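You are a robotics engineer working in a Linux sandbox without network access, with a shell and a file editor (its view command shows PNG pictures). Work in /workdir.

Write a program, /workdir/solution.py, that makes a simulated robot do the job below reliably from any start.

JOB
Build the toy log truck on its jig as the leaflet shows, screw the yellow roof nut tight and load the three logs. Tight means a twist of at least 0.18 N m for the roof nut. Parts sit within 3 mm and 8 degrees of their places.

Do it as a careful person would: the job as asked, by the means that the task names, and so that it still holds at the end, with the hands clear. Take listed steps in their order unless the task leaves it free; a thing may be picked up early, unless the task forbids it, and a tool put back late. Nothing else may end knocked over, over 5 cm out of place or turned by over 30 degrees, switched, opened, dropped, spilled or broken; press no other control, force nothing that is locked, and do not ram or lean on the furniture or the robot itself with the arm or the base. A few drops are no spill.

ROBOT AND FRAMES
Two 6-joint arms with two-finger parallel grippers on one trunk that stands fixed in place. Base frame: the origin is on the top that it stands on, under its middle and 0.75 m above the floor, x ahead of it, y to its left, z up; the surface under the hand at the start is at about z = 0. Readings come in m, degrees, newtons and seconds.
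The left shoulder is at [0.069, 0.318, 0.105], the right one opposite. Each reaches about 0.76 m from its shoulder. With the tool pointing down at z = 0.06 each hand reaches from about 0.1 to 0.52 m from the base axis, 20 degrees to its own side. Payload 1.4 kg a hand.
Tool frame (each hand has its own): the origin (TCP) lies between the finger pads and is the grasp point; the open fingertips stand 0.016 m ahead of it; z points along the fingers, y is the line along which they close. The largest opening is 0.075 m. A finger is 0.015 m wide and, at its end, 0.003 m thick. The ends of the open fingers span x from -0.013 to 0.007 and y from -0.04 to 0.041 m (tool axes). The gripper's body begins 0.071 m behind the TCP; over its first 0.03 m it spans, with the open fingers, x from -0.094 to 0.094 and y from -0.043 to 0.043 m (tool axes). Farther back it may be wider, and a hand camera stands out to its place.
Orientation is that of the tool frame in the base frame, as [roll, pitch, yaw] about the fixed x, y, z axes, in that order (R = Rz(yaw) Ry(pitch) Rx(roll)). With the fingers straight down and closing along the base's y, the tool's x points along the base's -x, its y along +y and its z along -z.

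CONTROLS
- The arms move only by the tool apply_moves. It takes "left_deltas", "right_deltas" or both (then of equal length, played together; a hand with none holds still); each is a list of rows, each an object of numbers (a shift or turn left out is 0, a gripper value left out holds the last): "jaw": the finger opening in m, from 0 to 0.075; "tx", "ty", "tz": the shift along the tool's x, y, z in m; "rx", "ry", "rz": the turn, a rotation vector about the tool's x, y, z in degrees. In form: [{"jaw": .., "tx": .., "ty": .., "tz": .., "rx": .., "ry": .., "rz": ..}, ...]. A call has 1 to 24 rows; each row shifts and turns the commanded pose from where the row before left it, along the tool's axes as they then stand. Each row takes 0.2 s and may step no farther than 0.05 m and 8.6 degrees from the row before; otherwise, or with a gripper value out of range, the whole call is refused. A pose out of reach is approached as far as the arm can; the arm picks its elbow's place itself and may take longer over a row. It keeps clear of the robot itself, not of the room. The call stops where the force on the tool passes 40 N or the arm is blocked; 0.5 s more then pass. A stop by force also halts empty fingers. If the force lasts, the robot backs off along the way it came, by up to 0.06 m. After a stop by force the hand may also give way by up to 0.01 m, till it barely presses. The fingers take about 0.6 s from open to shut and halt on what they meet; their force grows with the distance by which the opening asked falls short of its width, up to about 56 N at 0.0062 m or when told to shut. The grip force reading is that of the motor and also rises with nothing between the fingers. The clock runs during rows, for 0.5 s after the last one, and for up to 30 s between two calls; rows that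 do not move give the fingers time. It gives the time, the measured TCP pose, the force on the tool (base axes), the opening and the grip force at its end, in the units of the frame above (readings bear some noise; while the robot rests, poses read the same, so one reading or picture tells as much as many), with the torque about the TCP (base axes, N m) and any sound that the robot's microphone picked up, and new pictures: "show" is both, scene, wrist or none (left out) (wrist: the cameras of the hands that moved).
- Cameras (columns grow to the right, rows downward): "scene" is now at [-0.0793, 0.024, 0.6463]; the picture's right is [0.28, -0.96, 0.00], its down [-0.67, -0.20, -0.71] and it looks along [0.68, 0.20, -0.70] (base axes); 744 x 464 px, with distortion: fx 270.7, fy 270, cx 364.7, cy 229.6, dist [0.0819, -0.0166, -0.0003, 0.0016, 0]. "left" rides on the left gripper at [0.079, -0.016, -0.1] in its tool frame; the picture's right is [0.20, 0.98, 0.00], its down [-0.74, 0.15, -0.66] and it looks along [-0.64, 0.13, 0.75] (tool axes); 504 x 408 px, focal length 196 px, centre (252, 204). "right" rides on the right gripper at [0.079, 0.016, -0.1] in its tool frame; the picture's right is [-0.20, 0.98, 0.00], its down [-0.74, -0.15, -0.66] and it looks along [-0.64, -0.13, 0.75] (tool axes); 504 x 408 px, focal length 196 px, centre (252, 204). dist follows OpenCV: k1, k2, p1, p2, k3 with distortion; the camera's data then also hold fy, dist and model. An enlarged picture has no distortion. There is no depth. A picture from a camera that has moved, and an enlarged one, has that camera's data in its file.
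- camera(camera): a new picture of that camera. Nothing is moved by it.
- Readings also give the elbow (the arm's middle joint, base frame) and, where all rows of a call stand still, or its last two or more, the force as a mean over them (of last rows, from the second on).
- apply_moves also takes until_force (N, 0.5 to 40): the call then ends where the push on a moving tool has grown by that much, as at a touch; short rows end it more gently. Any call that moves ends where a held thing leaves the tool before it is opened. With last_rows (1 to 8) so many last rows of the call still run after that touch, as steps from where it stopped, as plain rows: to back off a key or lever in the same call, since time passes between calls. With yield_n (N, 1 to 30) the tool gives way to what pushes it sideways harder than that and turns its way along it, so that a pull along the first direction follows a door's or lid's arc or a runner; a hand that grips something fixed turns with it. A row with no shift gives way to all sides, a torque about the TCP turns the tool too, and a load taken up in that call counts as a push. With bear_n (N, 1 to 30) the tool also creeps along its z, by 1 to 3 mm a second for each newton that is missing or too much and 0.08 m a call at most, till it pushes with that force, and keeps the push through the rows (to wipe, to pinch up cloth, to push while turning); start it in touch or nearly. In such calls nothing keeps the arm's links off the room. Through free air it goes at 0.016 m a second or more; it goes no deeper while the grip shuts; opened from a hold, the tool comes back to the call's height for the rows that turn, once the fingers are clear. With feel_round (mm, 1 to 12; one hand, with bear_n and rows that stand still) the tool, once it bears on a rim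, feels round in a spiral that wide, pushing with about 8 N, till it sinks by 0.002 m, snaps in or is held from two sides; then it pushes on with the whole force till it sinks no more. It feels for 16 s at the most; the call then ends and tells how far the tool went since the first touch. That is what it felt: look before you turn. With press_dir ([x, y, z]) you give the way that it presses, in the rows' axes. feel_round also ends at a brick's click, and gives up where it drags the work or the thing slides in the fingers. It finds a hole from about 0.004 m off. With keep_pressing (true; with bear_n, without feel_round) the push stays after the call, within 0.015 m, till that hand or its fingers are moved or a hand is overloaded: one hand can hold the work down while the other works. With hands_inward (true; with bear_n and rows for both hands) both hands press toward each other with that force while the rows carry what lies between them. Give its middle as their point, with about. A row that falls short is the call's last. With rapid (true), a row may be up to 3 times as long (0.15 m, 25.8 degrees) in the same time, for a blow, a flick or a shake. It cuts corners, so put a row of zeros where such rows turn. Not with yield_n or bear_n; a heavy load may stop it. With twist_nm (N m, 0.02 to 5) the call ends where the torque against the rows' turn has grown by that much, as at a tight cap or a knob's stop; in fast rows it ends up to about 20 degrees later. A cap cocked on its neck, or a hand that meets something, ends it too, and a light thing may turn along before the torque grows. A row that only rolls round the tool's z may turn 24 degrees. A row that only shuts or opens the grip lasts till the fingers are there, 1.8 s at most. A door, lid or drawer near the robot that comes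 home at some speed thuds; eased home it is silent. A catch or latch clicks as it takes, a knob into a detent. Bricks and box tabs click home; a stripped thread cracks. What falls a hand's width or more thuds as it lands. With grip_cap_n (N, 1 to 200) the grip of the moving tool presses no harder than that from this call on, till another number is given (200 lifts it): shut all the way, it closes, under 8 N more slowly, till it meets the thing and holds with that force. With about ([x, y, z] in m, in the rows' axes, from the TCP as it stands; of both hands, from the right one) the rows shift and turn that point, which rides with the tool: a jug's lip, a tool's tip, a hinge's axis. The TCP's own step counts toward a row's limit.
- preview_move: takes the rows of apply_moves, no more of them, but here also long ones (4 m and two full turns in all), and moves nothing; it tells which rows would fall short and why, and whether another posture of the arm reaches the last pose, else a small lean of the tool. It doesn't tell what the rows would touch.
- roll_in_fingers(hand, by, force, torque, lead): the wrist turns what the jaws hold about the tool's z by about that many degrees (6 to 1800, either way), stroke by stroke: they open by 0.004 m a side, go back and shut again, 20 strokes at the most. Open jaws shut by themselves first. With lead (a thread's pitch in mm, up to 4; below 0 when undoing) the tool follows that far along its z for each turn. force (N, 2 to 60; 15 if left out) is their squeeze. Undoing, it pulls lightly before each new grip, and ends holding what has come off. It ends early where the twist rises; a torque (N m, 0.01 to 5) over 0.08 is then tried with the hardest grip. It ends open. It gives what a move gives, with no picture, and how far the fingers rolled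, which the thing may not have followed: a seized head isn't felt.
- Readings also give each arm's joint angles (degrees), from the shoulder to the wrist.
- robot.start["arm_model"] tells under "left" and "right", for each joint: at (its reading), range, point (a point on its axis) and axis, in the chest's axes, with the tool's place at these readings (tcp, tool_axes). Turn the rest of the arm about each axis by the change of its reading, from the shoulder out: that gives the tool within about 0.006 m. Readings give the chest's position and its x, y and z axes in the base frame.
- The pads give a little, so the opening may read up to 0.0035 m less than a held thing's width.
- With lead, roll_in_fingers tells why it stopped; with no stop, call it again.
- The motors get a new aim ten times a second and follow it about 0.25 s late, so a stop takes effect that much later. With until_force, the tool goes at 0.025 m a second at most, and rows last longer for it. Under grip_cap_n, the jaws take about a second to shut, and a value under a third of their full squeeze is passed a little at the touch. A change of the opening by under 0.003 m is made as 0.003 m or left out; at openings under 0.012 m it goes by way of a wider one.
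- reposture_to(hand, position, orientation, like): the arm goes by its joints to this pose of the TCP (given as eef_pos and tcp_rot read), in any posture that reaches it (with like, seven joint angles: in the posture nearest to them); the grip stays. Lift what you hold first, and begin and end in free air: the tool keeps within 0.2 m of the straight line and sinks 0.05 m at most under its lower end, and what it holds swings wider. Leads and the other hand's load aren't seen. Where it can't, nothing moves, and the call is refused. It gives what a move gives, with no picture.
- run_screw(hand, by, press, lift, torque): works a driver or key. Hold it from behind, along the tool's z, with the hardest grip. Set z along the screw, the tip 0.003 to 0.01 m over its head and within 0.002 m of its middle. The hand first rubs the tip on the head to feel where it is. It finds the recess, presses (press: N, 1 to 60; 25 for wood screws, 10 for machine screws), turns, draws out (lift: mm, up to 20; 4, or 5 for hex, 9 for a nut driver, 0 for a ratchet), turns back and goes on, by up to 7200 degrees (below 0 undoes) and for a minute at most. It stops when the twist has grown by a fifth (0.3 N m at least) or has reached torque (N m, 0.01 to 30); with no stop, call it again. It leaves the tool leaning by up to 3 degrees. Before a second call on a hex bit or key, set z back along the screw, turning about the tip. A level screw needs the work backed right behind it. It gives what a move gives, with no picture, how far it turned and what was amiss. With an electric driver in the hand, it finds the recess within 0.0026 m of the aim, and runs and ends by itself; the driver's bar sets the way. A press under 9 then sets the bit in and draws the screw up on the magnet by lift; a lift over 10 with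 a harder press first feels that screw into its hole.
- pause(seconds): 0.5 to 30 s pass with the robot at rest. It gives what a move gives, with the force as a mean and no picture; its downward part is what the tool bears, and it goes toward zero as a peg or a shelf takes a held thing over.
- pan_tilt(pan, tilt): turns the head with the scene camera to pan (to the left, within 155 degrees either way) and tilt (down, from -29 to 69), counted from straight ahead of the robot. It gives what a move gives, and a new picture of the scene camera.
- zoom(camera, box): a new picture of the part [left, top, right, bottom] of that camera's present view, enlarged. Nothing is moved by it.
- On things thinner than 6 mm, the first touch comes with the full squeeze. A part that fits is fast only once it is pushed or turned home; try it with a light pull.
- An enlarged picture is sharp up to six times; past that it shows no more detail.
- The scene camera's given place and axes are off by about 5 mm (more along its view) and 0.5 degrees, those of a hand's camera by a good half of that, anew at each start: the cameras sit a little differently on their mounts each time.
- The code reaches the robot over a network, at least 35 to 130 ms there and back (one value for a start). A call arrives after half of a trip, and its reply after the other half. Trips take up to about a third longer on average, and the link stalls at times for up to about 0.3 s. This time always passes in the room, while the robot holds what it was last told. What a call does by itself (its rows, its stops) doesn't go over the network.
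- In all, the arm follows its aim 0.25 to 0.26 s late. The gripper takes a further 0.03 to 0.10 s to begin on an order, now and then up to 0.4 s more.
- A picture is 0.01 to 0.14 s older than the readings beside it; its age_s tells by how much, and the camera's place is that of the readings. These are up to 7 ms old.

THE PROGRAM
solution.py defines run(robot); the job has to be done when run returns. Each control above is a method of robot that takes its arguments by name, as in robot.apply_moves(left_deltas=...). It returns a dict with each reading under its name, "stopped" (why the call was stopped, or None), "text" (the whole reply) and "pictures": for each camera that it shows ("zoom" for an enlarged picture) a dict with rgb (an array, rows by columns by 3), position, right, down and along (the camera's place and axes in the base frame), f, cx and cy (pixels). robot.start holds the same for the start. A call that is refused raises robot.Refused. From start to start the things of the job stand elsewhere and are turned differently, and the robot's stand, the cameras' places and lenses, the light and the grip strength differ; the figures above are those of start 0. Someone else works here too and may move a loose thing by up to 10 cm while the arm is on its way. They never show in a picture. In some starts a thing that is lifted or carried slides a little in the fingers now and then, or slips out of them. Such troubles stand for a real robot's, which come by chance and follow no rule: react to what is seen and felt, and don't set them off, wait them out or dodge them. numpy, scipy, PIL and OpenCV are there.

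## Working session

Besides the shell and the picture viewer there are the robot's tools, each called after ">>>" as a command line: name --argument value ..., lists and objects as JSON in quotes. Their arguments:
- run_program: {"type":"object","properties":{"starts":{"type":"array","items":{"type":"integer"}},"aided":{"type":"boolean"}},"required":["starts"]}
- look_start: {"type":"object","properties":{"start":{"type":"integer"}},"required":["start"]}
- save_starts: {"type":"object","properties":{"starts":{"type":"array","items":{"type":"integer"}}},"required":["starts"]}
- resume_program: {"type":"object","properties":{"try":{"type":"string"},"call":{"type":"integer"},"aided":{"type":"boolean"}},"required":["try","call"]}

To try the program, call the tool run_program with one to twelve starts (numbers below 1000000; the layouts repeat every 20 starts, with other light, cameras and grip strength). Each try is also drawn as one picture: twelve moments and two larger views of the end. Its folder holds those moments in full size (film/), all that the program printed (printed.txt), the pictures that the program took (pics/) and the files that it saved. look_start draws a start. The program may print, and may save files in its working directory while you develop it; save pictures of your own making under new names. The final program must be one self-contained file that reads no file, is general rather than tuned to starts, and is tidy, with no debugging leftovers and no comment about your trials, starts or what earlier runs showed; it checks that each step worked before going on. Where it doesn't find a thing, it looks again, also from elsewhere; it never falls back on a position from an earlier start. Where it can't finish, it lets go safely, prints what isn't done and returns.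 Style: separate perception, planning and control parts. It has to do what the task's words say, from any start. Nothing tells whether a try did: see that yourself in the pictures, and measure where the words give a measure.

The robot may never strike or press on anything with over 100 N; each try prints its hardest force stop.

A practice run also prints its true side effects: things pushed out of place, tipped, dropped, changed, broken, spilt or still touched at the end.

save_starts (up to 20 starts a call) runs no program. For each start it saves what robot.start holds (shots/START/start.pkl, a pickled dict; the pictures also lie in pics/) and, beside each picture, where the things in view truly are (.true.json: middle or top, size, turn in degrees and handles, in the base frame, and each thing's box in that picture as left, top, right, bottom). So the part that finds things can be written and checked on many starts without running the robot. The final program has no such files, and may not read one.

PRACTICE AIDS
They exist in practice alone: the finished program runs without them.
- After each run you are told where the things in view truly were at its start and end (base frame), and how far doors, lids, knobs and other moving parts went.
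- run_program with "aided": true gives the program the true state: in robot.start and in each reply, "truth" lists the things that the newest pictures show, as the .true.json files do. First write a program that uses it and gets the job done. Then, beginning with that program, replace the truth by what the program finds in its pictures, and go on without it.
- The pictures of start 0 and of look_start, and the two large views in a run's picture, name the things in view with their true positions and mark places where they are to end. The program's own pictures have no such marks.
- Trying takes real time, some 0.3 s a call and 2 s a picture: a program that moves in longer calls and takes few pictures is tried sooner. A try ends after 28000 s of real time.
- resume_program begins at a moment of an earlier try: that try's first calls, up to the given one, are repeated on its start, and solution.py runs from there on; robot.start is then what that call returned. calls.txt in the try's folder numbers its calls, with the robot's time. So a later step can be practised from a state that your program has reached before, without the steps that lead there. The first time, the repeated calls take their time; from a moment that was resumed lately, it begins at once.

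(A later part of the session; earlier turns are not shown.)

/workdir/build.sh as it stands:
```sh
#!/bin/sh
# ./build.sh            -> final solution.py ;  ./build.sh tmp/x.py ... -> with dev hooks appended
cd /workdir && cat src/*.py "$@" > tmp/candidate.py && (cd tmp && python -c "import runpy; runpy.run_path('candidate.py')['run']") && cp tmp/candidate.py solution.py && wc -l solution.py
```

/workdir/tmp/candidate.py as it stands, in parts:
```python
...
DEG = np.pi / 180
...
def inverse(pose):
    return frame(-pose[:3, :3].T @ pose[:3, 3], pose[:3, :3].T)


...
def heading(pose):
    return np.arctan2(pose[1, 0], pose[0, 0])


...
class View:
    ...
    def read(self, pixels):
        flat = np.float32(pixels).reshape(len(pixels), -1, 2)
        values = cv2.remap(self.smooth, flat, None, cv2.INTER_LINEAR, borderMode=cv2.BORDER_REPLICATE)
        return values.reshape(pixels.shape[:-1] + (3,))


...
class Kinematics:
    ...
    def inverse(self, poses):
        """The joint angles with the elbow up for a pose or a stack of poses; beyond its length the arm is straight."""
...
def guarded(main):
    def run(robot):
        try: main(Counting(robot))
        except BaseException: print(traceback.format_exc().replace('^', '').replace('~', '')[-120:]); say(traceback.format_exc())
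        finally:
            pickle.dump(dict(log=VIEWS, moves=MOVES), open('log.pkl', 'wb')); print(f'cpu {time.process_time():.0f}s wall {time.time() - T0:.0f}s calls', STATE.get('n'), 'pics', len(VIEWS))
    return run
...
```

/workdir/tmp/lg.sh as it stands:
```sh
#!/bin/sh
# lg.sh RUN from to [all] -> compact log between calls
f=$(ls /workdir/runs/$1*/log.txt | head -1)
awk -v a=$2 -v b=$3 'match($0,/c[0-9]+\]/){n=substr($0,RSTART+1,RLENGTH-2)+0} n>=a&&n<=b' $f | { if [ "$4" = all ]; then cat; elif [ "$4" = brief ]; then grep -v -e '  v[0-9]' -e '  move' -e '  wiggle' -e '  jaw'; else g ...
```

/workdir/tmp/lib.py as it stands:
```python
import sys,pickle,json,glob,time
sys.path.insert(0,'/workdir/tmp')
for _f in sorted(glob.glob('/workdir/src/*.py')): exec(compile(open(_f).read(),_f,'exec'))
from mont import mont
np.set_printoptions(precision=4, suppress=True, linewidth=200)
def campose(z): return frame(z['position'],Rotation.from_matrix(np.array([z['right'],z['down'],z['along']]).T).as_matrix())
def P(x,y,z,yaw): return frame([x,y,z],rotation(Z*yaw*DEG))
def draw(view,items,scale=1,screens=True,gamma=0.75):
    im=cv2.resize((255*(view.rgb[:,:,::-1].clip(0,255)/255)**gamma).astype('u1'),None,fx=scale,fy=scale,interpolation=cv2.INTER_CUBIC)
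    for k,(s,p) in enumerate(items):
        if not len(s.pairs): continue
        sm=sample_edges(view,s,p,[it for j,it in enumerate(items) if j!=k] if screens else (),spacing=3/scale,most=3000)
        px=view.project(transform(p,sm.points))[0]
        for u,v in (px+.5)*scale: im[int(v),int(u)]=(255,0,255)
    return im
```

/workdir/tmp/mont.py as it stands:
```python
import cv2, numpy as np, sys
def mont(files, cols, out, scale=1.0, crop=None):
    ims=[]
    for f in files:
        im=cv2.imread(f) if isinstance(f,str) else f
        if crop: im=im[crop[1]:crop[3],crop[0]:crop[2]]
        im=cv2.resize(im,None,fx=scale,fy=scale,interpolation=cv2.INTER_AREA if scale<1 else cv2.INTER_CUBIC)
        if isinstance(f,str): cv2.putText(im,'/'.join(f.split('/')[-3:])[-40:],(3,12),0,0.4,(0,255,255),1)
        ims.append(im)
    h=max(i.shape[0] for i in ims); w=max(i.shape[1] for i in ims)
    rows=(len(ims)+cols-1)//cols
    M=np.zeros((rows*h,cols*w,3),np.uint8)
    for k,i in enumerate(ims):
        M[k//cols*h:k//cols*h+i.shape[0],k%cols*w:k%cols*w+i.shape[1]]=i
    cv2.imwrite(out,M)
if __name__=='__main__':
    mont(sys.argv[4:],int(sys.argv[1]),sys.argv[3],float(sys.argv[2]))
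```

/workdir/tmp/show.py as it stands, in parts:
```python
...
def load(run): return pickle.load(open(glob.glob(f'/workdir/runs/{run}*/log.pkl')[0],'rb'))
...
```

```bash
cd /workdir; grep -n "v[0-9]* scene" runs/036_start48/log.txt | awk -F'c' '$2+0>1100' | head -3 | cut -c1-100; python - <<'EOF'
import pickle
L=pickle.load(open('/workdir/runs/036_start48/log.pkl','rb'))['log']
print([(e['i'],e['camera'],e['call']) for e in L if 1098<e['call']<1127])
EOF
```

```text
1439:[1250.9 c1103]   v574 scene f2018 deck 0.76/230 d0.1,0.0; cab 0.84/199 d0.0,0.0; wheel 0.75/207
1442:[1250.9 c1107]   v575 scene f561 deck 0.64/113 d0.0,0.0; stake 0.95/97 d0.0,0.0; cab 0.88/72 d0
1443:[1250.9 c1107]   v576 scene f668 deck 0.68/134 d0.0,0.0; stake 0.94/115 d0.0,0.0; cab 0.92/86 d
[(572, 'left', 1101), (573, 'left', 1102), (574, 'scene', 1103), (575, 'scene', 1104), (576, 'scene', 1105), (577, 'scene', 1106), (578, 'scene', 1107), (579, 'scene', 1109), (580, 'scene', 1110), (581, 'scene', 1111), (582, 'scene', 1112), (583, 'left', 1113), (584, 'scene', 1116), (585, 'scene', 1117), (586, 'scene', 1118), (587, 'scene', 1119), (588, 'left', 1120), (589, 'scene', 1122), (590, 'scene', 1123), (591, 'scene', 1124), (592, 'scene', 1125), (593, 'left', 1126)]
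```

```bash
cd /workdir; python tmp/show.py 036_start48 2 0.8 575r 588r; python - <<'EOF'
import cv2,numpy as np
a=cv2.imread('/workdir/tmp/m.png'); b=cv2.imread('/workdir/start0/pics/000_right.png'); b=cv2.resize(b,(int(b.shape[1]*a.shape[0]/b.shape[0]),a.shape[0]))
cv2.imwrite('/workdir/tmp/m.png',np.hstack([a,b]))
EOF
```

```text
(no output)
```

View /workdir/tmp/m.png

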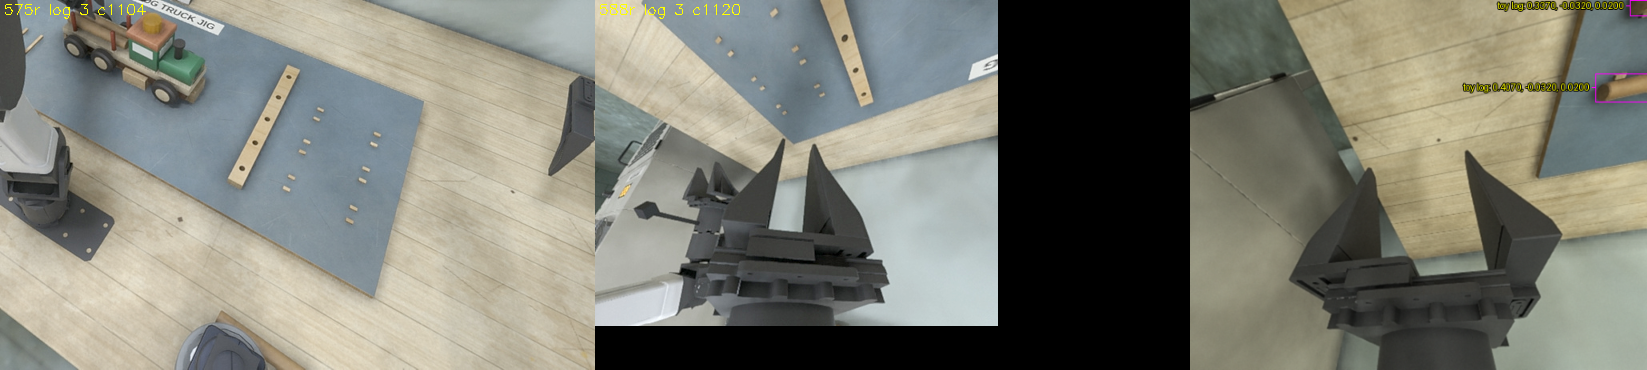

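```bash
cd /workdir; ./build.sh tmp/hook.py
```

```text
2607 solution.py
```

>>> run_program --starts '[52,72,73,75,77,78,62,63,67,68]'

```text
start 52: the program ran to its end; ended at 1191 s after 1025 calls; force stops 0; side effects: none; picture: runs/038_start52/film.png
truly, at the start (base frame, m): wheel set middle [0.262, 0.529, 0.035], turned -90.0 degrees; wheel set middle [0.262, 0.614, 0.035], turned -90.0 degrees; wheel set middle [0.262, 0.699, 0.035], turned -90.0 degrees; truck deck middle [0.377, 0.631, 0.019], turned -90.0 degrees; truck cab middle [0.425, 0.346, 0.043], turned -44.0 degrees; truck hood middle [0.45, 0.432, 0.025], turned 171.0 degrees; cab roof middle [0.462, 0.623, 0.019], turned 169.0 degrees; exhaust stack middle [0.549, 0.243, 0.008], turned 90.0 degrees; load stake middle [0.247, 0.08, 0.039], turned -90.0 degrees; load stake middle [0.297, 0.08, 0.039], turned -90.0 degrees; load stake middle [0.347, 0.08, 0.039], turned -90.0 degrees; load stake middle [0.397, 0.08, 0.039], turned -90.0 degrees; toy log middle [0.267, -0.032, 0.02], turned -148.0 degrees; toy log middle [0.337, -0.032, 0.02], turned -147.0 degrees; toy log middle [0.407, -0.032, 0.02], turned -144.0 degrees; roof nut middle [0.244, 0.36, 0.022], turned -108.0 degrees
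truly, at the end (base frame, m): wheel set middle [0.345, 0.425, 0.036], turned -92.0 degrees; wheel set middle [0.344, 0.365, 0.036], turned -91.0 degrees; wheel set middle [0.34, 0.24, 0.036], turned 89.0 degrees; truck deck middle [0.342, 0.331, 0.051], turned -91.0 degrees; truck cab middle [0.341, 0.291, 0.091], turned -98.0 degrees; truck hood middle [0.34, 0.232, 0.073], turned -93.0 degrees; cab roof middle [0.341, 0.291, 0.118], turned 82.0 degrees; exhaust stack middle [0.34, 0.24, 0.097], turned 92.0 degrees; load stake middle [0.366, 0.352, 0.074], turned 4.0 degrees; load stake middle [0.32, 0.353, 0.074], turned -42.0 degrees; load stake middle [0.367, 0.436, 0.074], turned -31.0 degrees; load stake middle [0.322, 0.437, 0.074], turned -19.0 degrees; toy log middle [0.334, 0.394, 0.068], turned -1.0 degrees; toy log middle [0.344, 0.394, 0.083], turned 180.0 degrees; roof nut middle [0.342, 0.29, 0.137], turned -156.0 degrees; truck chassis middle [0.343, 0.332, 0.08], turned -92.0 degrees
c643 exhaust stack: the exhaust stack slid in the fingers
c665 exhaust stack: the exhaust stack lies otherwise than it seemed
The truck is built, its roof nut is tight and the logs are loaded.
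cpu 240s wall 2286s calls 1025 pics 512

start 72: the program ran to its end; ended at 1112 s after 999 calls; force stops 0; side effects: none; picture: runs/038_start72/film.png
truly, at the start (base frame, m): wheel set middle [0.262, 0.529, 0.035], turned -90.0 degrees; wheel set middle [0.262, 0.614, 0.035], turned -90.0 degrees; wheel set middle [0.262, 0.699, 0.035], turned -90.0 degrees; truck deck middle [0.377, 0.631, 0.019], turned -90.0 degrees; truck cab middle [0.425, 0.346, 0.043], turned -44.0 degrees; truck hood middle [0.45, 0.432, 0.025], turned 171.0 degrees; cab roof middle [0.462, 0.623, 0.019], turned 169.0 degrees; exhaust stack middle [0.549, 0.243, 0.008], turned 90.0 degrees; load stake middle [0.247, 0.08, 0.039], turned -90.0 degrees; load stake middle [0.297, 0.08, 0.039], turned -90.0 degrees; load stake middle [0.347, 0.08, 0.039], turned -90.0 degrees; load stake middle [0.397, 0.08, 0.039], turned -90.0 degrees; toy log middle [0.267, -0.032, 0.02], turned -148.0 degrees; toy log middle [0.337, -0.032, 0.02], turned -147.0 degrees; toy log middle [0.407, -0.032, 0.02], turned -144.0 degrees; roof nut middle [0.244, 0.36, 0.022], turned -108.0 degrees
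truly, at the end (base frame, m): wheel set middle [0.345, 0.425, 0.036], turned -92.0 degrees; wheel set middle [0.344, 0.365, 0.036], turned -92.0 degrees; wheel set middle [0.342, 0.24, 0.036], turned 89.0 degrees; truck deck middle [0.344, 0.331, 0.051], turned -91.0 degrees; truck cab middle [0.342, 0.29, 0.091], turned -1.0 degrees; truck hood middle [0.341, 0.232, 0.073], turned -89.0 degrees; cab roof middle [0.342, 0.29, 0.118], turned 90.0 degrees; exhaust stack middle [0.341, 0.24, 0.097], turned 95.0 degrees; load stake middle [0.368, 0.351, 0.074], turned -50.0 degrees; load stake middle [0.321, 0.352, 0.074], turned -42.0 degrees; load stake middle [0.369, 0.435, 0.074], turned -35.0 degrees; load stake middle [0.323, 0.436, 0.074], turned -26.0 degrees; toy log middle [0.335, 0.394, 0.068], turned -1.0 degrees; toy log middle [0.345, 0.394, 0.083], turned 179.0 degrees; roof nut middle [0.342, 0.29, 0.137], turned -118.0 degrees; truck chassis middle [0.343, 0.332, 0.08], turned -91.0 degrees
The truck is built, its roof nut is tight and the logs are loaded.
cpu 250s wall 2151s calls 999 pics 533

start 73: the program ran to its end; ended at 1082 s after 928 calls; force stops 0; side effects: none; picture: runs/038_start73/film.png
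truly, at the start (base frame, m): wheel set middle [0.262, 0.529, 0.035], turned -90.0 degrees; wheel set middle [0.262, 0.614, 0.035], turned -90.0 degrees; wheel set middle [0.262, 0.699, 0.035], turned -90.0 degrees; truck deck middle [0.377, 0.631, 0.019], turned -90.0 degrees; truck cab middle [0.474, 0.433, 0.043], turned -56.0 degrees; truck hood middle [0.464, 0.557, 0.025], turned -151.0 degrees; cab roof middle [0.472, 0.732, 0.019], turned -90.0 degrees; exhaust stack middle [0.523, 0.069, 0.033], turned 126.0 degrees; load stake middle [0.247, 0.08, 0.039], turned -90.0 degrees; load stake middle [0.297, 0.08, 0.039], turned -90.0 degrees; load stake middle [0.347, 0.08, 0.039], turned -90.0 degrees; load stake middle [0.397, 0.08, 0.039], turned -90.0 degrees; toy log middle [0.267, -0.032, 0.02], turned -155.0 degrees; toy log middle [0.337, -0.032, 0.02], turned -155.0 degrees; toy log middle [0.407, -0.032, 0.02], turned -153.0 degrees; roof nut middle [0.16, 0.217, 0.011], turned 82.0 degrees
truly, at the end (base frame, m): wheel set middle [0.346, 0.425, 0.036], turned -92.0 degrees; wheel set middle [0.344, 0.365, 0.036], turned -92.0 degrees; wheel set middle [0.34, 0.24, 0.036], turned 88.0 degrees; truck deck middle [0.343, 0.331, 0.051], turned -92.0 degrees; truck cab middle [0.342, 0.29, 0.091], turned -92.0 degrees; truck hood middle [0.34, 0.232, 0.073], turned -91.0 degrees; cab roof middle [0.342, 0.29, 0.118], turned 178.0 degrees; exhaust stack middle [0.34, 0.24, 0.097], turned 155.0 degrees; load stake middle [0.368, 0.351, 0.074], turned -51.0 degrees; load stake middle [0.32, 0.353, 0.074], turned -43.0 degrees; load stake middle [0.37, 0.435, 0.074], turned -33.0 degrees; load stake middle [0.324, 0.437, 0.074], turned -26.0 degrees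; toy log middle [0.335, 0.397, 0.068], turned -2.0 degrees; toy log middle [0.345, 0.396, 0.083], turned 177.0 degrees; roof nut middle [0.341, 0.29, 0.137], turned 96.0 degrees; truck chassis middle [0.343, 0.332, 0.08], turned -91.0 degrees
c177 deck: the deck slid in the fingers
c381 roof nut: the roof nut lies otherwise than it seemed
The truck is built, its roof nut is tight and the logs are loaded.
cpu 212s wall 1968s calls 928 pics 492

start 75: the program ran to its end; ended at 1161 s after 1007 calls; force stops 0; side effects: none; picture: runs/038_start75/film.png
truly, at the start (base frame, m): wheel set middle [0.262, 0.529, 0.035], turned -90.0 degrees; wheel set middle [0.262, 0.614, 0.035], turned -90.0 degrees; wheel set middle [0.262, 0.699, 0.035], turned -90.0 degrees; truck deck middle [0.377, 0.631, 0.019], turned -90.0 degrees; truck cab middle [0.423, 0.446, 0.043], turned 121.0 degrees; truck hood middle [0.473, 0.604, 0.025], turned -11.0 degrees; cab roof middle [0.472, 0.732, 0.019], turned -90.0 degrees; exhaust stack middle [0.535, 0.167, 0.022], turned -67.0 degrees; load stake middle [0.247, 0.08, 0.039], turned -90.0 degrees; load stake middle [0.297, 0.08, 0.039], turned -90.0 degrees; load stake middle [0.347, 0.08, 0.039], turned -90.0 degrees; load stake middle [0.397, 0.08, 0.039], turned -90.0 degrees; toy log middle [0.267, -0.032, 0.02], turned -140.0 degrees; toy log middle [0.337, -0.032, 0.02], turned -139.0 degrees; toy log middle [0.407, -0.032, 0.02], turned -137.0 degrees; roof nut middle [0.179, 0.439, 0.022], turned 164.0 degrees
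truly, at the end (base frame, m): wheel set middle [0.341, 0.426, 0.036], turned -90.0 degrees; wheel set middle [0.341, 0.365, 0.036], turned -91.0 degrees; wheel set middle [0.341, 0.241, 0.036], turned 89.0 degrees; truck deck middle [0.341, 0.331, 0.051], turned -90.0 degrees; truck cab middle [0.341, 0.29, 0.091], turned -1.0 degrees; truck hood middle [0.341, 0.233, 0.073], turned -91.0 degrees; cab roof middle [0.341, 0.29, 0.118], turned 179.0 degrees; exhaust stack middle [0.341, 0.241, 0.097], turned -53.0 degrees; load stake middle [0.364, 0.352, 0.074], turned -40.0 degrees; load stake middle [0.319, 0.437, 0.074], turned -12.0 degrees; load stake middle [0.319, 0.353, 0.074], turned -91.0 degrees; load stake middle [0.365, 0.436, 0.074], turned -63.0 degrees; toy log middle [0.332, 0.395, 0.068], turned 0.0 degrees; toy log middle [0.341, 0.395, 0.083], turned 0.0 degrees; roof nut middle [0.341, 0.29, 0.137], turned 90.0 degrees; truck chassis middle [0.342, 0.332, 0.08], turned -91.0 degrees
c603 exhaust stack: the exhaust stack lies otherwise than it seemed
The truck is built, its roof nut is tight and the logs are loaded.
cpu 234s wall 2118s calls 1007 pics 538

start 77: the program ran to its end; ended at 1208 s after 996 calls; force stops 0; side effects: none; picture: runs/038_start77/film.png
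truly, at the start (base frame, m): wheel set middle [0.262, 0.529, 0.035], turned -90.0 degrees; wheel set middle [0.262, 0.614, 0.035], turned -90.0 degrees; wheel set middle [0.262, 0.699, 0.035], turned -90.0 degrees; truck deck middle [0.386, 0.684, 0.019], turned 92.0 degrees; truck cab middle [0.485, 0.324, 0.043], turned -2.0 degrees; truck hood middle [0.45, 0.424, 0.025], turned 87.0 degrees; cab roof middle [0.489, 0.651, 0.019], turned 26.0 degrees; exhaust stack middle [0.532, 0.24, 0.022], turned -173.0 degrees; load stake middle [0.247, 0.08, 0.039], turned -90.0 degrees; load stake middle [0.297, 0.08, 0.039], turned -90.0 degrees; load stake middle [0.347, 0.08, 0.039], turned -90.0 degrees; load stake middle [0.397, 0.08, 0.039], turned -90.0 degrees; toy log middle [0.267, -0.032, 0.02], turned -158.0 degrees; toy log middle [0.337, -0.032, 0.02], turned -158.0 degrees; toy log middle [0.407, -0.032, 0.02], turned -157.0 degrees; roof nut middle [0.312, 0.158, 0.022], turned 98.0 degrees
truly, at the end (base frame, m): wheel set middle [0.346, 0.425, 0.036], turned -92.0 degrees; wheel set middle [0.344, 0.365, 0.036], turned -92.0 degrees; wheel set middle [0.34, 0.24, 0.036], turned 88.0 degrees; truck deck middle [0.343, 0.331, 0.051], turned -92.0 degrees; truck cab middle [0.341, 0.29, 0.091], turned -2.0 degrees; truck hood middle [0.34, 0.233, 0.073], turned -92.0 degrees; cab roof middle [0.341, 0.29, 0.118], turned -2.0 degrees; exhaust stack middle [0.34, 0.241, 0.097], turned -127.0 degrees; load stake middle [0.368, 0.352, 0.074], turned -51.0 degrees; load stake middle [0.321, 0.353, 0.074], turned -59.0 degrees; load stake middle [0.37, 0.436, 0.074], turned -33.0 degrees; load stake middle [0.323, 0.437, 0.074], turned -34.0 degrees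; toy log middle [0.335, 0.394, 0.068], turned -2.0 degrees; toy log middle [0.345, 0.394, 0.083], turned -2.0 degrees; roof nut middle [0.342, 0.29, 0.137], turned 63.0 degrees; truck chassis middle [0.343, 0.332, 0.08], turned -92.0 degrees
c260 hood: the hood lies otherwise than it seemed
c619 exhaust stack: the exhaust stack lies otherwise than it seemed
c631 exhaust stack: the exhaust stack lies otherwise than it seemed
c639 exhaust stack: the exhaust stack lies otherwise than it seemed
The truck is built, its roof nut is tight and the logs are loaded.
cpu 249s wall 2185s calls 996 pics 519

start 78: the program ran to its end; ended at 1087 s after 1025 calls; force stops 0; side effects: none; picture: runs/038_start78/film.png
truly, at the start (base frame, m): wheel set middle [0.262, 0.529, 0.035], turned -90.0 degrees; wheel set middle [0.262, 0.614, 0.035], turned -90.0 degrees; wheel set middle [0.262, 0.699, 0.035], turned -90.0 degrees; truck deck middle [0.377, 0.631, 0.019], turned -90.0 degrees; truck cab middle [0.424, 0.428, 0.043], turned 112.0 degrees; truck hood middle [0.472, 0.631, 0.025], turned -90.0 degrees; cab roof middle [0.454, 0.749, 0.019], turned -4.0 degrees; exhaust stack middle [0.52, 0.09, 0.033], turned -25.0 degrees; load stake middle [0.247, 0.08, 0.039], turned -90.0 degrees; load stake middle [0.297, 0.08, 0.039], turned -90.0 degrees; load stake middle [0.347, 0.08, 0.039], turned -90.0 degrees; load stake middle [0.397, 0.08, 0.039], turned -90.0 degrees; toy log middle [0.267, -0.032, 0.02], turned -151.0 degrees; toy log middle [0.337, -0.032, 0.02], turned -151.0 degrees; toy log middle [0.407, -0.032, 0.02], turned -149.0 degrees; truck chassis middle [0.342, 0.332, 0.08], turned -90.0 degrees
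truly, at the end (base frame, m): wheel set middle [0.344, 0.425, 0.036], turned -92.0 degrees; wheel set middle [0.344, 0.365, 0.036], turned -92.0 degrees; wheel set middle [0.341, 0.24, 0.036], turned 88.0 degrees; truck deck middle [0.342, 0.331, 0.051], turned -92.0 degrees; truck cab middle [0.341, 0.29, 0.091], turned 88.0 degrees; truck hood middle [0.339, 0.232, 0.073], turned -91.0 degrees; cab roof middle [0.341, 0.29, 0.118], turned -92.0 degrees; exhaust stack middle [0.339, 0.24, 0.097], turned 7.0 degrees; load stake middle [0.367, 0.351, 0.074], turned -45.0 degrees; load stake middle [0.318, 0.353, 0.074], turned -36.0 degrees; load stake middle [0.369, 0.436, 0.074], turned -35.0 degrees; load stake middle [0.321, 0.437, 0.074], turned -34.0 degrees; toy log middle [0.333, 0.394, 0.068], turned -2.0 degrees; toy log middle [0.344, 0.394, 0.082], turned 178.0 degrees; roof nut middle [0.342, 0.29, 0.137], turned -84.0 degrees; truck chassis middle [0.343, 0.332, 0.08], turned -92.0 degrees
c787 stake 4: the stake lies otherwise than it seemed
c794 stake 4: the stake lies otherwise than it seemed
The truck is built, its roof nut is tight and the logs are loaded.
cpu 248s wall 2066s calls 1025 pics 551

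start 62: the program ran to its end; ended at 1055 s after 924 calls; force stops 0; side effects: none; picture: runs/038_start62/film.png
truly, at the start (base frame, m): wheel set middle [0.262, 0.529, 0.035], turned -90.0 degrees; wheel set middle [0.262, 0.614, 0.035], turned -90.0 degrees; wheel set middle [0.262, 0.699, 0.035], turned -90.0 degrees; truck deck middle [0.377, 0.631, 0.019], turned -90.0 degrees; truck cab middle [0.472, 0.54, 0.043], turned -90.0 degrees; truck hood middle [0.426, 0.449, 0.025], turned 170.0 degrees; cab roof middle [0.472, 0.655, 0.019], turned 75.0 degrees; exhaust stack middle [0.437, 0.137, 0.033], turned -175.0 degrees; load stake middle [0.247, 0.08, 0.039], turned -90.0 degrees; load stake middle [0.297, 0.08, 0.039], turned -90.0 degrees; load stake middle [0.347, 0.08, 0.039], turned -90.0 degrees; load stake middle [0.397, 0.08, 0.039], turned -90.0 degrees; toy log middle [0.267, -0.032, 0.02], turned -153.0 degrees; toy log middle [0.337, -0.032, 0.02], turned -153.0 degrees; toy log middle [0.407, -0.032, 0.02], turned -151.0 degrees; roof nut middle [0.164, 0.11, 0.016], turned -157.0 degrees
truly, at the end (base frame, m): wheel set middle [0.346, 0.425, 0.036], turned -92.0 degrees; wheel set middle [0.344, 0.365, 0.036], turned -92.0 degrees; wheel set middle [0.341, 0.24, 0.036], turned 88.0 degrees; truck deck middle [0.343, 0.331, 0.051], turned -92.0 degrees; truck cab middle [0.341, 0.29, 0.091], turned 178.0 degrees; truck hood middle [0.34, 0.233, 0.073], turned -92.0 degrees; cab roof middle [0.341, 0.289, 0.118], turned -3.0 degrees; exhaust stack middle [0.34, 0.24, 0.097], turned 130.0 degrees; load stake middle [0.366, 0.351, 0.074], turned -51.0 degrees; load stake middle [0.32, 0.352, 0.074],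 turned -55.0 degrees; load stake middle [0.369, 0.435, 0.074], turned -32.0 degrees; load stake middle [0.322, 0.437, 0.074], turned -25.0 degrees; toy log middle [0.334, 0.394, 0.068], turned -2.0 degrees; toy log middle [0.344, 0.394, 0.083], turned 178.0 degrees; roof nut middle [0.342, 0.29, 0.137], turned -59.0 degrees; truck chassis middle [0.343, 0.332, 0.08], turned -92.0 degrees
c268 cab: the arm was stopped (stopped in row 3 (left hand): the held thing left the tool; the commanded pose is now the measured one)
The truck is built, its roof nut is tight and the logs are loaded.
cpu 215s wall 1985s calls 924 pics 486

start 63: the program ran to its end; ended at 1098 s after 965 calls; force stops 0; side effects: none; picture: runs/038_start63/film.png
truly, at the start (base frame, m): wheel set middle [0.262, 0.529, 0.035], turned -90.0 degrees; wheel set middle [0.262, 0.614, 0.035], turned -90.0 degrees; wheel set middle [0.262, 0.699, 0.035], turned -90.0 degrees; truck deck middle [0.377, 0.631, 0.019], turned -90.0 degrees; truck cab middle [0.422, 0.456, 0.043], turned -102.0 degrees; truck hood middle [0.476, 0.378, 0.025], turned 12.0 degrees; cab roof middle [0.472, 0.732, 0.019], turned -90.0 degrees; exhaust stack middle [0.458, 0.208, 0.033], turned -110.0 degrees; load stake middle [0.247, 0.08, 0.039], turned -90.0 degrees; load stake middle [0.297, 0.08, 0.039], turned -90.0 degrees; load stake middle [0.347, 0.08, 0.039], turned -90.0 degrees; load stake middle [0.397, 0.08, 0.039], turned -90.0 degrees; toy log middle [0.267, -0.032, 0.02], turned -150.0 degrees; toy log middle [0.337, -0.032, 0.02], turned -149.0 degrees; toy log middle [0.407, -0.032, 0.02], turned -147.0 degrees; roof nut middle [0.163, 0.07, 0.016], turned -40.0 degrees
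truly, at the end (base frame, m): wheel set middle [0.344, 0.425, 0.036], turned -92.0 degrees; wheel set middle [0.343, 0.365, 0.036], turned -92.0 degrees; wheel set middle [0.341, 0.24, 0.036], turned 89.0 degrees; truck deck middle [0.342, 0.331, 0.051], turned -91.0 degrees; truck cab middle [0.341, 0.29, 0.091], turned 178.0 degrees; truck hood middle [0.34, 0.233, 0.073], turned -92.0 degrees; cab roof middle [0.341, 0.29, 0.118], turned 178.0 degrees; exhaust stack middle [0.34, 0.241, 0.097], turned -172.0 degrees; load stake middle [0.366, 0.351, 0.074], turned -40.0 degrees; load stake middle [0.319, 0.353, 0.074], turned -40.0 degrees; load stake middle [0.368, 0.436, 0.074], turned -32.0 degrees; load stake middle [0.321, 0.437, 0.074], turned -35.0 degrees; toy log middle [0.333, 0.394, 0.068], turned -1.0 degrees; toy log middle [0.344, 0.395, 0.083], turned 179.0 degrees; roof nut middle [0.342, 0.29, 0.137], turned 80.0 degrees; truck chassis middle [0.343, 0.332, 0.08], turned -92.0 degrees
The truck is built, its roof nut is tight and the logs are loaded.
cpu 240s wall 2039s calls 965 pics 510

start 67: the program ran to its end; ended at 1120 s after 1011 calls; force stops 0; side effects: none; picture: runs/038_start67/film.png
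truly, at the start (base frame, m): wheel set middle [0.262, 0.529, 0.035], turned -90.0 degrees; wheel set middle [0.262, 0.614, 0.035], turned -90.0 degrees; wheel set middle [0.262, 0.699, 0.035], turned -90.0 degrees; truck deck middle [0.377, 0.631, 0.019], turned -90.0 degrees; truck cab middle [0.449, 0.315, 0.043], turned -159.0 degrees; truck hood middle [0.456, 0.652, 0.025], turned -22.0 degrees; cab roof middle [0.492, 0.75, 0.019], turned 10.0 degrees; exhaust stack middle [0.444, -0.023, 0.033], turned -21.0 degrees; load stake middle [0.247, 0.08, 0.039], turned -90.0 degrees; load stake middle [0.297, 0.08, 0.039], turned -90.0 degrees; load stake middle [0.347, 0.08, 0.039], turned -90.0 degrees; load stake middle [0.397, 0.08, 0.039], turned -90.0 degrees; toy log middle [0.267, -0.032, 0.02], turned -153.0 degrees; toy log middle [0.337, -0.032, 0.02], turned -153.0 degrees; toy log middle [0.407, -0.032, 0.02], turned -151.0 degrees; roof nut middle [0.156, 0.166, 0.014], turned -99.0 degrees
truly, at the end (base frame, m): wheel set middle [0.345, 0.425, 0.036], turned -92.0 degrees; wheel set middle [0.344, 0.365, 0.036], turned -92.0 degrees; wheel set middle [0.34, 0.24, 0.036], turned 88.0 degrees; truck deck middle [0.342, 0.331, 0.051], turned -92.0 degrees; truck cab middle [0.341, 0.29, 0.091], turned 177.0 degrees; truck hood middle [0.34, 0.232, 0.073], turned -92.0 degrees; cab roof middle [0.341, 0.29, 0.118], turned -3.0 degrees; exhaust stack middle [0.34, 0.24, 0.097], turned 14.0 degrees; load stake middle [0.367, 0.351, 0.074], turned -58.0 degrees; load stake middle [0.319, 0.353, 0.074], turned 2.0 degrees; load stake middle [0.369, 0.435, 0.074], turned -20.0 degrees; load stake middle [0.322, 0.437, 0.074], turned -22.0 degrees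; toy log middle [0.334, 0.395, 0.068], turned -2.0 degrees; toy log middle [0.344, 0.394, 0.083], turned 178.0 degrees; roof nut middle [0.342, 0.29, 0.137], turned 85.0 degrees; truck chassis middle [0.343, 0.332, 0.08], turned -92.0 degrees
c163 deck: the fingers met something on their way to the deck
The truck is built, its roof nut is tight and the logs are loaded.
cpu 226s wall 2120s calls 1011 pics 533

start 68: the program ran to its end; ended at 999 s after 902 calls; force stops 0; side effects: none; picture: runs/038_start68/film.png
truly, at the start (base frame, m): wheel set middle [0.262, 0.529, 0.035], turned -90.0 degrees; wheel set middle [0.262, 0.614, 0.035], turned -90.0 degrees; wheel set middle [0.262, 0.699, 0.035], turned -90.0 degrees; truck deck middle [0.381, 0.714, 0.019], turned 97.0 degrees; truck cab middle [0.427, 0.503, 0.043], turned 157.0 degrees; truck hood middle [0.472, 0.631, 0.025], turned -90.0 degrees; cab roof middle [0.472, 0.732, 0.019], turned -90.0 degrees; exhaust stack middle [0.485, 0.053, 0.033], turned 94.0 degrees; load stake middle [0.247, 0.08, 0.039], turned -90.0 degrees; load stake middle [0.297, 0.08, 0.039], turned -90.0 degrees; load stake middle [0.347, 0.08, 0.039], turned -90.0 degrees; load stake middle [0.397, 0.08, 0.039], turned -90.0 degrees; toy log middle [0.267, -0.032, 0.02], turned -146.0 degrees; toy log middle [0.337, -0.032, 0.02], turned -146.0 degrees; toy log middle [0.407, -0.032, 0.02], turned -144.0 degrees; roof nut middle [0.217, 0.367, 0.022], turned -109.0 degrees
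truly, at the end (base frame, m): wheel set middle [0.347, 0.425, 0.036], turned -92.0 degrees; wheel set middle [0.344, 0.365, 0.036], turned -92.0 degrees; wheel set middle [0.34, 0.24, 0.036], turned 89.0 degrees; truck deck middle [0.344, 0.331, 0.051], turned -92.0 degrees; truck cab middle [0.342, 0.29, 0.091], turned -2.0 degrees; truck hood middle [0.339, 0.232, 0.073], turned -90.0 degrees; cab roof middle [0.342, 0.29, 0.118], turned 177.0 degrees; exhaust stack middle [0.339, 0.24, 0.097], turned -91.0 degrees; load stake middle [0.369, 0.351, 0.074], turned -39.0 degrees; load stake middle [0.321, 0.353, 0.074], turned -40.0 degrees; load stake middle [0.372, 0.435, 0.074], turned 32.0 degrees; load stake middle [0.324, 0.437, 0.074], turned 54.0 degrees; toy log middle [0.335, 0.394, 0.068], turned -2.0 degrees; toy log middle [0.346, 0.395, 0.082], turned -2.0 degrees; roof nut middle [0.342, 0.29, 0.137], turned 175.0 degrees; truck chassis middle [0.343, 0.332, 0.08], turned -92.0 degrees
The truck is built, its roof nut is tight and the logs are loaded.
cpu 202s wall 1915s calls 902 pics 470
```

```bash
cd /workdir; cp -r src backup/src_038; grep "CHECK\|   cab\|   chassis\|   roof \|   hood\|   deck" runs/038_start52/log.txt | grep -v "wheel\|stake\|log" | cut -c1-120; python - <<'EOF'
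exec(open('/workdir/tmp/lib.py').read())
L=pickle.load(open('/workdir/runs/038_start52/log.pkl','rb'))['log']
last=None
for e in L:
    T={n:p for n,p,h in e['after']['things']}
    if e['tag'] in('roof','roof nut','exhaust stack') and 'cab' in T:
        r=lambda n:round((heading(inverse(T['chassis'])@T[n])/DEG+45)%90-45,1) if n in T else None
        s=[f'{f[1]:.2f}' for f in e['fits'] if f[0]=='cab' and f[2]>30]
        if e['i']%7==0: print(e['i'],e['call'],e['tag'],'chassis',round(heading(T['chassis'])/DEG,1),'cab',r('cab'),'roof',r('roof'),s)
EOF
```

```text
[  63.0 c31]     chassis [345.5 335.2  79.5] yaw -90.0 z-axis [ 0. -0.  1.]
[  63.0 c31]     cab [428.1 349.2  44. ] yaw 46.2 z-axis [-0.  0.  1.]
[  63.0 c31]     deck [380.2 634.2  19.9] yaw -90.1 z-axis [-0.  0.  1.]
[  63.0 c31]     hood [452.8 434.7  26. ] yaw 170.8 z-axis [0. 0. 1.]
[  63.0 c31]     roof [465.2 626.2  19.3] yaw 79.4 z-axis [ 0. -0.  1.]
[  63.0 c31]     roof nut [246.8 363.3  22. ] yaw 2.3 z-axis [-0.  0.  1.]
[ 270.7 c228] CHECK True deck [-0.1, 1.7, -0.0, -0.0, 0.0, -0.1]
[ 315.7 c276] CHECK True hood [0.3, 1.2, -0.0, 0.0, -0.0, 0.2]
[ 387.8 c361] CHECK True cab [-0.4, 1.2, 0.0, -0.0, -0.0, -0.1]
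[ 429.7 c401] CHECK True roof [-0.2, 0.2, 0.0, -0.0, -0.0, -0.0]
[ 751.7 c627] CHECK True roof nut [0.2, 1.0, 0.0, 0.0, 0.0, 0.0]
[ 855.0 c712] CHECK True exhaust stack [-0.3, 1.0, -0.0, -0.0, 0.0, -0.0]
[1189.5 c1024]     chassis [344.2 335.9  79.6] yaw -91.5 z-axis [ 0. -0.  1.]
[1189.5 c1024]     deck [345.  335.   51.7] yaw -91.2 z-axis [-0.  0.  1.]
[1189.5 c1024]     hood [342.7 235.5  73.9] yaw -92.6 z-axis [ 0.01 -0.01  1.  ]
[1189.5 c1024]     roof [343.9 294.6 119.2] yaw -8.0 z-axis [ 0.01 -0.    1.  ]
[1189.5 c1024]     roof nut [344.4 293.7 137. ] yaw -91.6 z-axis [ 0. -0.  1.]
[1189.5 c1024]     cab [344.2 294.4  91.8] yaw 172.3 z-axis [-0.01 -0.    1.  ]
217 380 roof chassis -91.5 cab -0.1 roof 0.6 ['0.92']
224 390 roof chassis -91.5 cab -0.2 roof -0.5 ['0.82']
231 401 roof chassis -91.6 cab -0.4 roof -0.4 ['0.91']
238 421 roof nut chassis -91.5 cab -0.4 roof -0.4 []
245 432 roof nut chassis -91.5 cab -0.4 roof -0.4 []
252 445 roof nut chassis -91.0 cab -0.4 roof -0.3 ['0.87']
259 461 roof nut chassis -91.0 cab -0.4 roof -0.3 ['0.86']
266 479 roof nut chassis -91.1 cab -0.4 roof -0.4 ['0.94']
273 493 roof nut chassis -91.0 cab -0.4 roof -0.4 ['0.89']
280 510 roof nut chassis -91.0 cab -0.4 roof -0.4 ['0.90']
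287 528 roof nut chassis -91.1 cab -0.4 roof -0.4 ['0.89']
294 548 roof nut chassis -91.2 cab -0.5 roof -0.3 ['0.58']
301 626 roof nut chassis -91.0 cab -0.5 roof -0.4 ['0.28']
308 643 exhaust stack chassis -91.4 cab -0.5 roof -0.4 []
315 660 exhaust stack chassis -91.4 cab -0.5 roof -0.4 []
322 678 exhaust stack chassis -91.4 cab -0.5 roof -0.4 []
329 693 exhaust stack chassis -91.6 cab -0.4 roof -0.3 []
336 702 exhaust stack chassis -91.8 cab -0.4 roof -0.3 []
```

```bash
cd /workdir; W=150 sh tmp/lg.sh 038_start52 528 626 | awk '{ if ($2=="move") printf "%s f%s Mz%s %s| ", $1, $6, $(NF-1), $NF; else print "\n"$0 }' | cut -c1-1500 | grep -v '^$' | tail -32; grep -c "" /dev/null; grep "c5[4-9][0-9]\]\|c6[01][0-9]\]" runs/038_start52/log.txt | grep move | sed 's/.*face \(-\?[0-9]*\).*Mz \(-\?[0-9.]*\).*/\1:\2/' | tr '\n' ' '
```

```text
c591] wiggle 1 (340,296,147) face -44 lean 10 miss [0.6,0.6,0.3,0.2,-0.4,-1.0] F [-1.7,-0.6,-0.6] Mz 0.15 g 
c592] wiggle 1 (340,297,147) face -48 lean 10 miss [0.6,0.3,0.3,0.2,-0.4,-0.8] F [-1.4,-1.8,-0.3] Mz 0.12 g 
c593] wiggle 1 (341,297,147) face -52 lean 10 miss [0.6,0.4,0.4,0.2,-0.4,-0.9] F [-2.3,-1.1,-1.9] Mz 0.12 g 
c594] wiggle 1 (341,297,147) face -56 lean 10 miss [0.4,0.3,0.3,0.2,-0.4,-0.8] F [-1.5,-1.7,-1.6] Mz 0.16 g 
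c595] wiggle 1 (341,298,147) face -60 lean 10 miss [0.4,0.3,0.3,0.1,-0.4,-0.9] F [-1.9,-1.0,-0.8] Mz 0.12 g 
c596] wiggle 1 (342,298,147) face -64 lean 10 miss [0.5,0.4,0.3,0.2,-0.3,-1.0] F [-0.6,-0.5,-0.1] Mz 0.1 g 
c597] wiggle 1 (342,298,147) face -68 lean 10 miss [0.4,0.1,0.2,0.2,-0.4,-1.0] F [-0.8,-0.8,-1.0] Mz 0.14 g 
c598] wiggle 1 (342,298,147) face -72 lean 10 miss [0.5,0.6,0.2,0.2,-0.4,-1.3] F [0.8,-0.7,0.1] Mz 0.17 g 
c599] wiggle 1 (342,298,147) face -76 lean 10 miss [0.5,0.3,0.2,0.2,-0.4,-1.1] F [-1.5,-1.7,-1.1] Mz 0.19 g 
c600] wiggle 1 (343,298,147) face -80 lean 10 miss [0.7,0.8,0.2,0.1,-0.3,-1.2] F [0.8,-0.2,0.7] Mz 0.19 g 
c601] wiggle 1 (343,298,147) face -84 lean 10 miss [0.9,0,0.4,0.2,-0.4,-0.9] F [-1.7,-1.6,-0.9] Mz 0.15 g 
c602] wiggle 1 (343,298,147) face -88 lean 10 miss [0.8,0.4,0.3,0.1,-0.2,-1.2] F [0.6,-0.6,-0.1] Mz 0.19 g 
c603] wiggle 1 (344,298,147) face -92 lean 10 miss [0.7,0.1,0.1,0.1,-0.2,-1.1] F [-1.2,-1.4,-1.2] Mz 0.15 g 
c604] wiggle 1 (344,298,147) face -96 lean 10 miss [1.1,0.2,0.2,0.2,-0.4,-1.2] F [-2.4,-1.8,-1.7] Mz 0.2 g 
c605] wiggle 1 (344,298,147) face -100 lean 10 miss [0.9,0.1,0.1,0.1,-0.3,-1.5] F [-0.8,-0.4,-0.2] Mz 0.35 g 
c606] wiggle 1 (344,298,147) face -104 lean 10 miss [0.9,0.2,0.2,0.2,-0.2,-1.5] F [-0.4,-2.1,-0.2] Mz 0.24 g 
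c607] jaw 0.038 0.0385
c608] wiggle 23 (341,290,147) face 75 lean 10 miss [1.4,-0.7,-0.1,-0.1,-0.5,0.2] F [-1.9,-0.6,-0.8] 
c610] nut [ 42.17 1.23 101.29]
c611] f75 MzF [1.7,-0.2,0.3]| c612] f75 MzF [1.1,-1.1,1.9]| 
c613] jaw 0 0.0281
c614] wiggle 1 (343,289,148) face 70 lean 10 miss [-0.9,0.1,-1.4,0.2,0.4,0.9] F [5.6,-1.8,4.4] g 
c615] wiggle 1 (343,289,148) face 68 lean 10 miss [-0.8,0.5,-1.2,0.3,0.2,-0.5] F [1.9,-1.5,2.2] g 
c616] wiggle 1 (343,289,147) face 64 lean 10 miss [-0.6,0.8,-0.9,0.4,0.1,-0.8] F [0.6,-1.4,0.6] Mz 0.12 g 
c617] wiggle 1 (342,289,147) face 60 lean 10 miss [-0.5,0.9,-0.8,0.4,0.2,-1.4] F [0.5,-0.3,2.4] Mz 0.2 g 
c618] wiggle 1 (342,289,148) face 57 lean 10 miss [-0.6,1.2,-1.1,0.4,0.2,-1.9] F [2.1,-1.0,2.4] Mz 0.23 g 
c619] wiggle 1 (342,289,148) face 53 lean 10 miss [-0.6,1.1,-1.2,0.6,0.2,-2.4] F [1.7,-0.6,3.1] Mz 0.32 g 
c620] wiggle 1 (341,289,147) face 49 lean 10 miss [-0.6,1.4,-0.8,0.6,0.1,-2.2] F [-3.7,-0.2,0.1] Mz 0.35 g 
c621] wiggle 1 (341,289,147) face 46 lean 10 miss [-0.6,0.9,-0.9,0.7,0.2,-2.9] F [1.5,-0.8,2.4] Mz 0.42 g 
c622] f46 Mz[-1.6,-1.2,-0.8] g| 
c623] jaw 0.034 0.034
c624] f46 MzF [-2.1,-0.6,-2.6]| 
0
91:0.04 91:0.0 95:0.04 95:0.02 75:-0.04 75:-0.02 
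```

```bash
cd /workdir; cat > tmp/t_nut.py <<'EOF'
import re,glob,sys
for pat in sys.argv[1:]:
  for f in sorted(glob.glob(f'/workdir/runs/{pat}*/log.txt')):
    on=False; out=[]
    for l in open(f):
        if '=====' in l: on='roof nut' in l
        if not on: continue
        m=re.search(r'wiggle (\d+) .*face (-?\d+).*miss \[([^\]]*)\].*Mz (-?[\d.]+) guarded(.*)',l)
        if m: out.append((f"{float(m[4])*100:.0f}" if m[1]=='1' and 'torque' not in m[5] else f"<{m[2]}{'S' if 'torque' in m[5] else ''}>"))
        m=re.search(r'nut \[ *\S+ +\S+ +(\S+?) *\]',l)
        if m and 'found' not in l and (not out or not out[-1].startswith('h')): out.append(f'h{float(m[1])-101:.1f}')
    print(f.split('/')[-2][4:],' '.join(out)[-330:])
EOF
python tmp/t_nut.py 038
```

```text
start52 <-103> h7.1 <-99> h6.6 <-99> h6.1 <-99> h5.4 <-103> h4.8 <-103> h4.1 <-103> h3.5 <-103> h2.9 <-107> h2.2 <-107> h1.6 <31S> h1.6 <-85S> h1.1 5 10 3 6 3 8 7 11 11 7 8 -1 7 8 10 9 12 8 11 7 13 14 6 10 8 11 9 13 6 7 9 14 11 15 15 12 12 16 12 10 14 17 19 19 15 19 15 20 35 24 h0.3 -3 8 12 20 23 32 35 42
start62 h-90.0 <-93> h7.0 <-93> h6.7 <-97> h6.0 <-97> h5.4 <-97> h4.8 <-97> h4.2 <-97> h3.6 <-101> h3.0 <-101> h2.3 <-101> h1.7 <-101> h1.1 <-101> h0.5 <-67S> h-0.0 6 -4 3 15 25 31 34 45
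start63 h-90.0 <-102> h6.7 <-102> h6.3 <-102> h5.7 <-102> h5.1 <-102> h4.6 <-106> h4.0 <-106> h3.5 <-106> h2.7 <-106> h2.0 <-110> h1.4 <-110> h0.5 <-39S> h0.3 12 19 16 22 25 24 49
start67 h-73.0 <-91> h6.9 <-91> h6.5 <-91> h6.0 <-95> h5.6 <-94> h5.1 <-95> h4.5 <-94> h3.8 <-95> h3.2 <-95> h2.6 <-99> h1.9 <-98> h1.3 <-98> h0.6 <-59S> h-0.0 7 4 -10 22 28 30 36 44
start68 <-110> h6.8 <-110> h6.3 <-110> h5.7 <-110> h4.9 <-114> h4.1 <-114> h3.3 <-114> h2.6 <-114> h1.8 <-114> h1.0 <-114> h0.4 <-72S> h-0.4 19 20 30 35 45
start72 <-94> h7.2 <-97> h6.8 <-97> h6.0 <-97> h5.3 <-97> h4.8 <-97> h4.2 <-101> h3.7 <-101> h3.0 <-101> h2.5 <-101> h1.8 <-105> h1.0 <-105> h0.5 <-45S> h-0.0 31 49
start73 h-90.0 <-89> h7.0 <-93> h6.5 <-93> h6.0 <-93> h5.4 <-93> h4.9 <-93> h4.2 <-97> h3.6 <-97> h3.0 <-97> h2.4 <-97> h1.8 <-97> h1.3 <-101> h0.6 <-58S> h-0.2 -4 -14 -2 18 42
start75 <-103> h6.8 <-102> h6.3 <-102> h5.8 <-102> h5.2 <-106> h4.7 <-106> h4.0 <-106> h3.3 <-106> h2.8 <-106> h2.2 <-110> h1.5 <-110> h1.0 <-110> h0.2 <84S> h-0.0 17 26 28 38 45
start77 <-80> h8.0 <-84> h6.5 <-84> h5.9 <-88> h5.5 <-88> h5.4 <-88> h4.7 <-88> h4.1 <-88> h3.5 <-92> h3.3 <-92> h2.6 <-92> h2.1 <-92> h1.6 <-92> h1.1 <-92> h0.5 <-96> h0.1 <43S> h-0.4 17 9 0 6 25 27 18 35 44
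start78 <-90> h6.6 <-90> h6.2 <-90> h5.8 <-93> h5.3 <-93> h4.8 <-93> h4.1 <-94> h3.6 <-94> h3.1 <-98> h2.5 <-98> h1.8 <-97> h1.2 <-97> h0.6 <-95S> h0.1 21 35 31 48
```

```bash
cd /workdir; ls runs/038_start62 runs/038_start62/film | grep -v state_ | head -40; python -c "
import cv2; a=cv2.imread('/workdir/runs/038_start52/film.png'); print(a.shape)"; python -c "
import json; d=json.load(open('/workdir/shots/0/pics/000_scene.true.json')); print({k:(v if k!='things' else v[0]) for k,v in d.items()})" | cut -c1-900
```

```text
runs/038_start62:
calls.txt
film
film.png
log.pkl
log.txt
pics
printed.txt
solution.py

runs/038_start62/film:
00_0s.png
01_58s.png
02_83s.png
03_133s.png
04_191s.png
05_267s.png
06_330s.png
07_456s.png
08_639s.png
09_835s.png
10_929s.png
11_1055s.png
(1000, 1280, 3)
{'time_s': 0.0, 'things': {'name': 'wheel set', 'centre': [0.262, 0.529, 0.035], 'size': [0.048, 0.048, 0.092], 'yaw': -90.0, 'tilt': 90, 'foot_top_z': [0.01, 0.06], 'box': [211, 253, 244, 289]}}
```

```bash
cd /workdir; python -c "
import cv2; a=cv2.imread('/workdir/runs/038_start52/film.png'); cv2.imwrite('/workdir/tmp/m.png',a[520:])"
```

```text
(no output)
```

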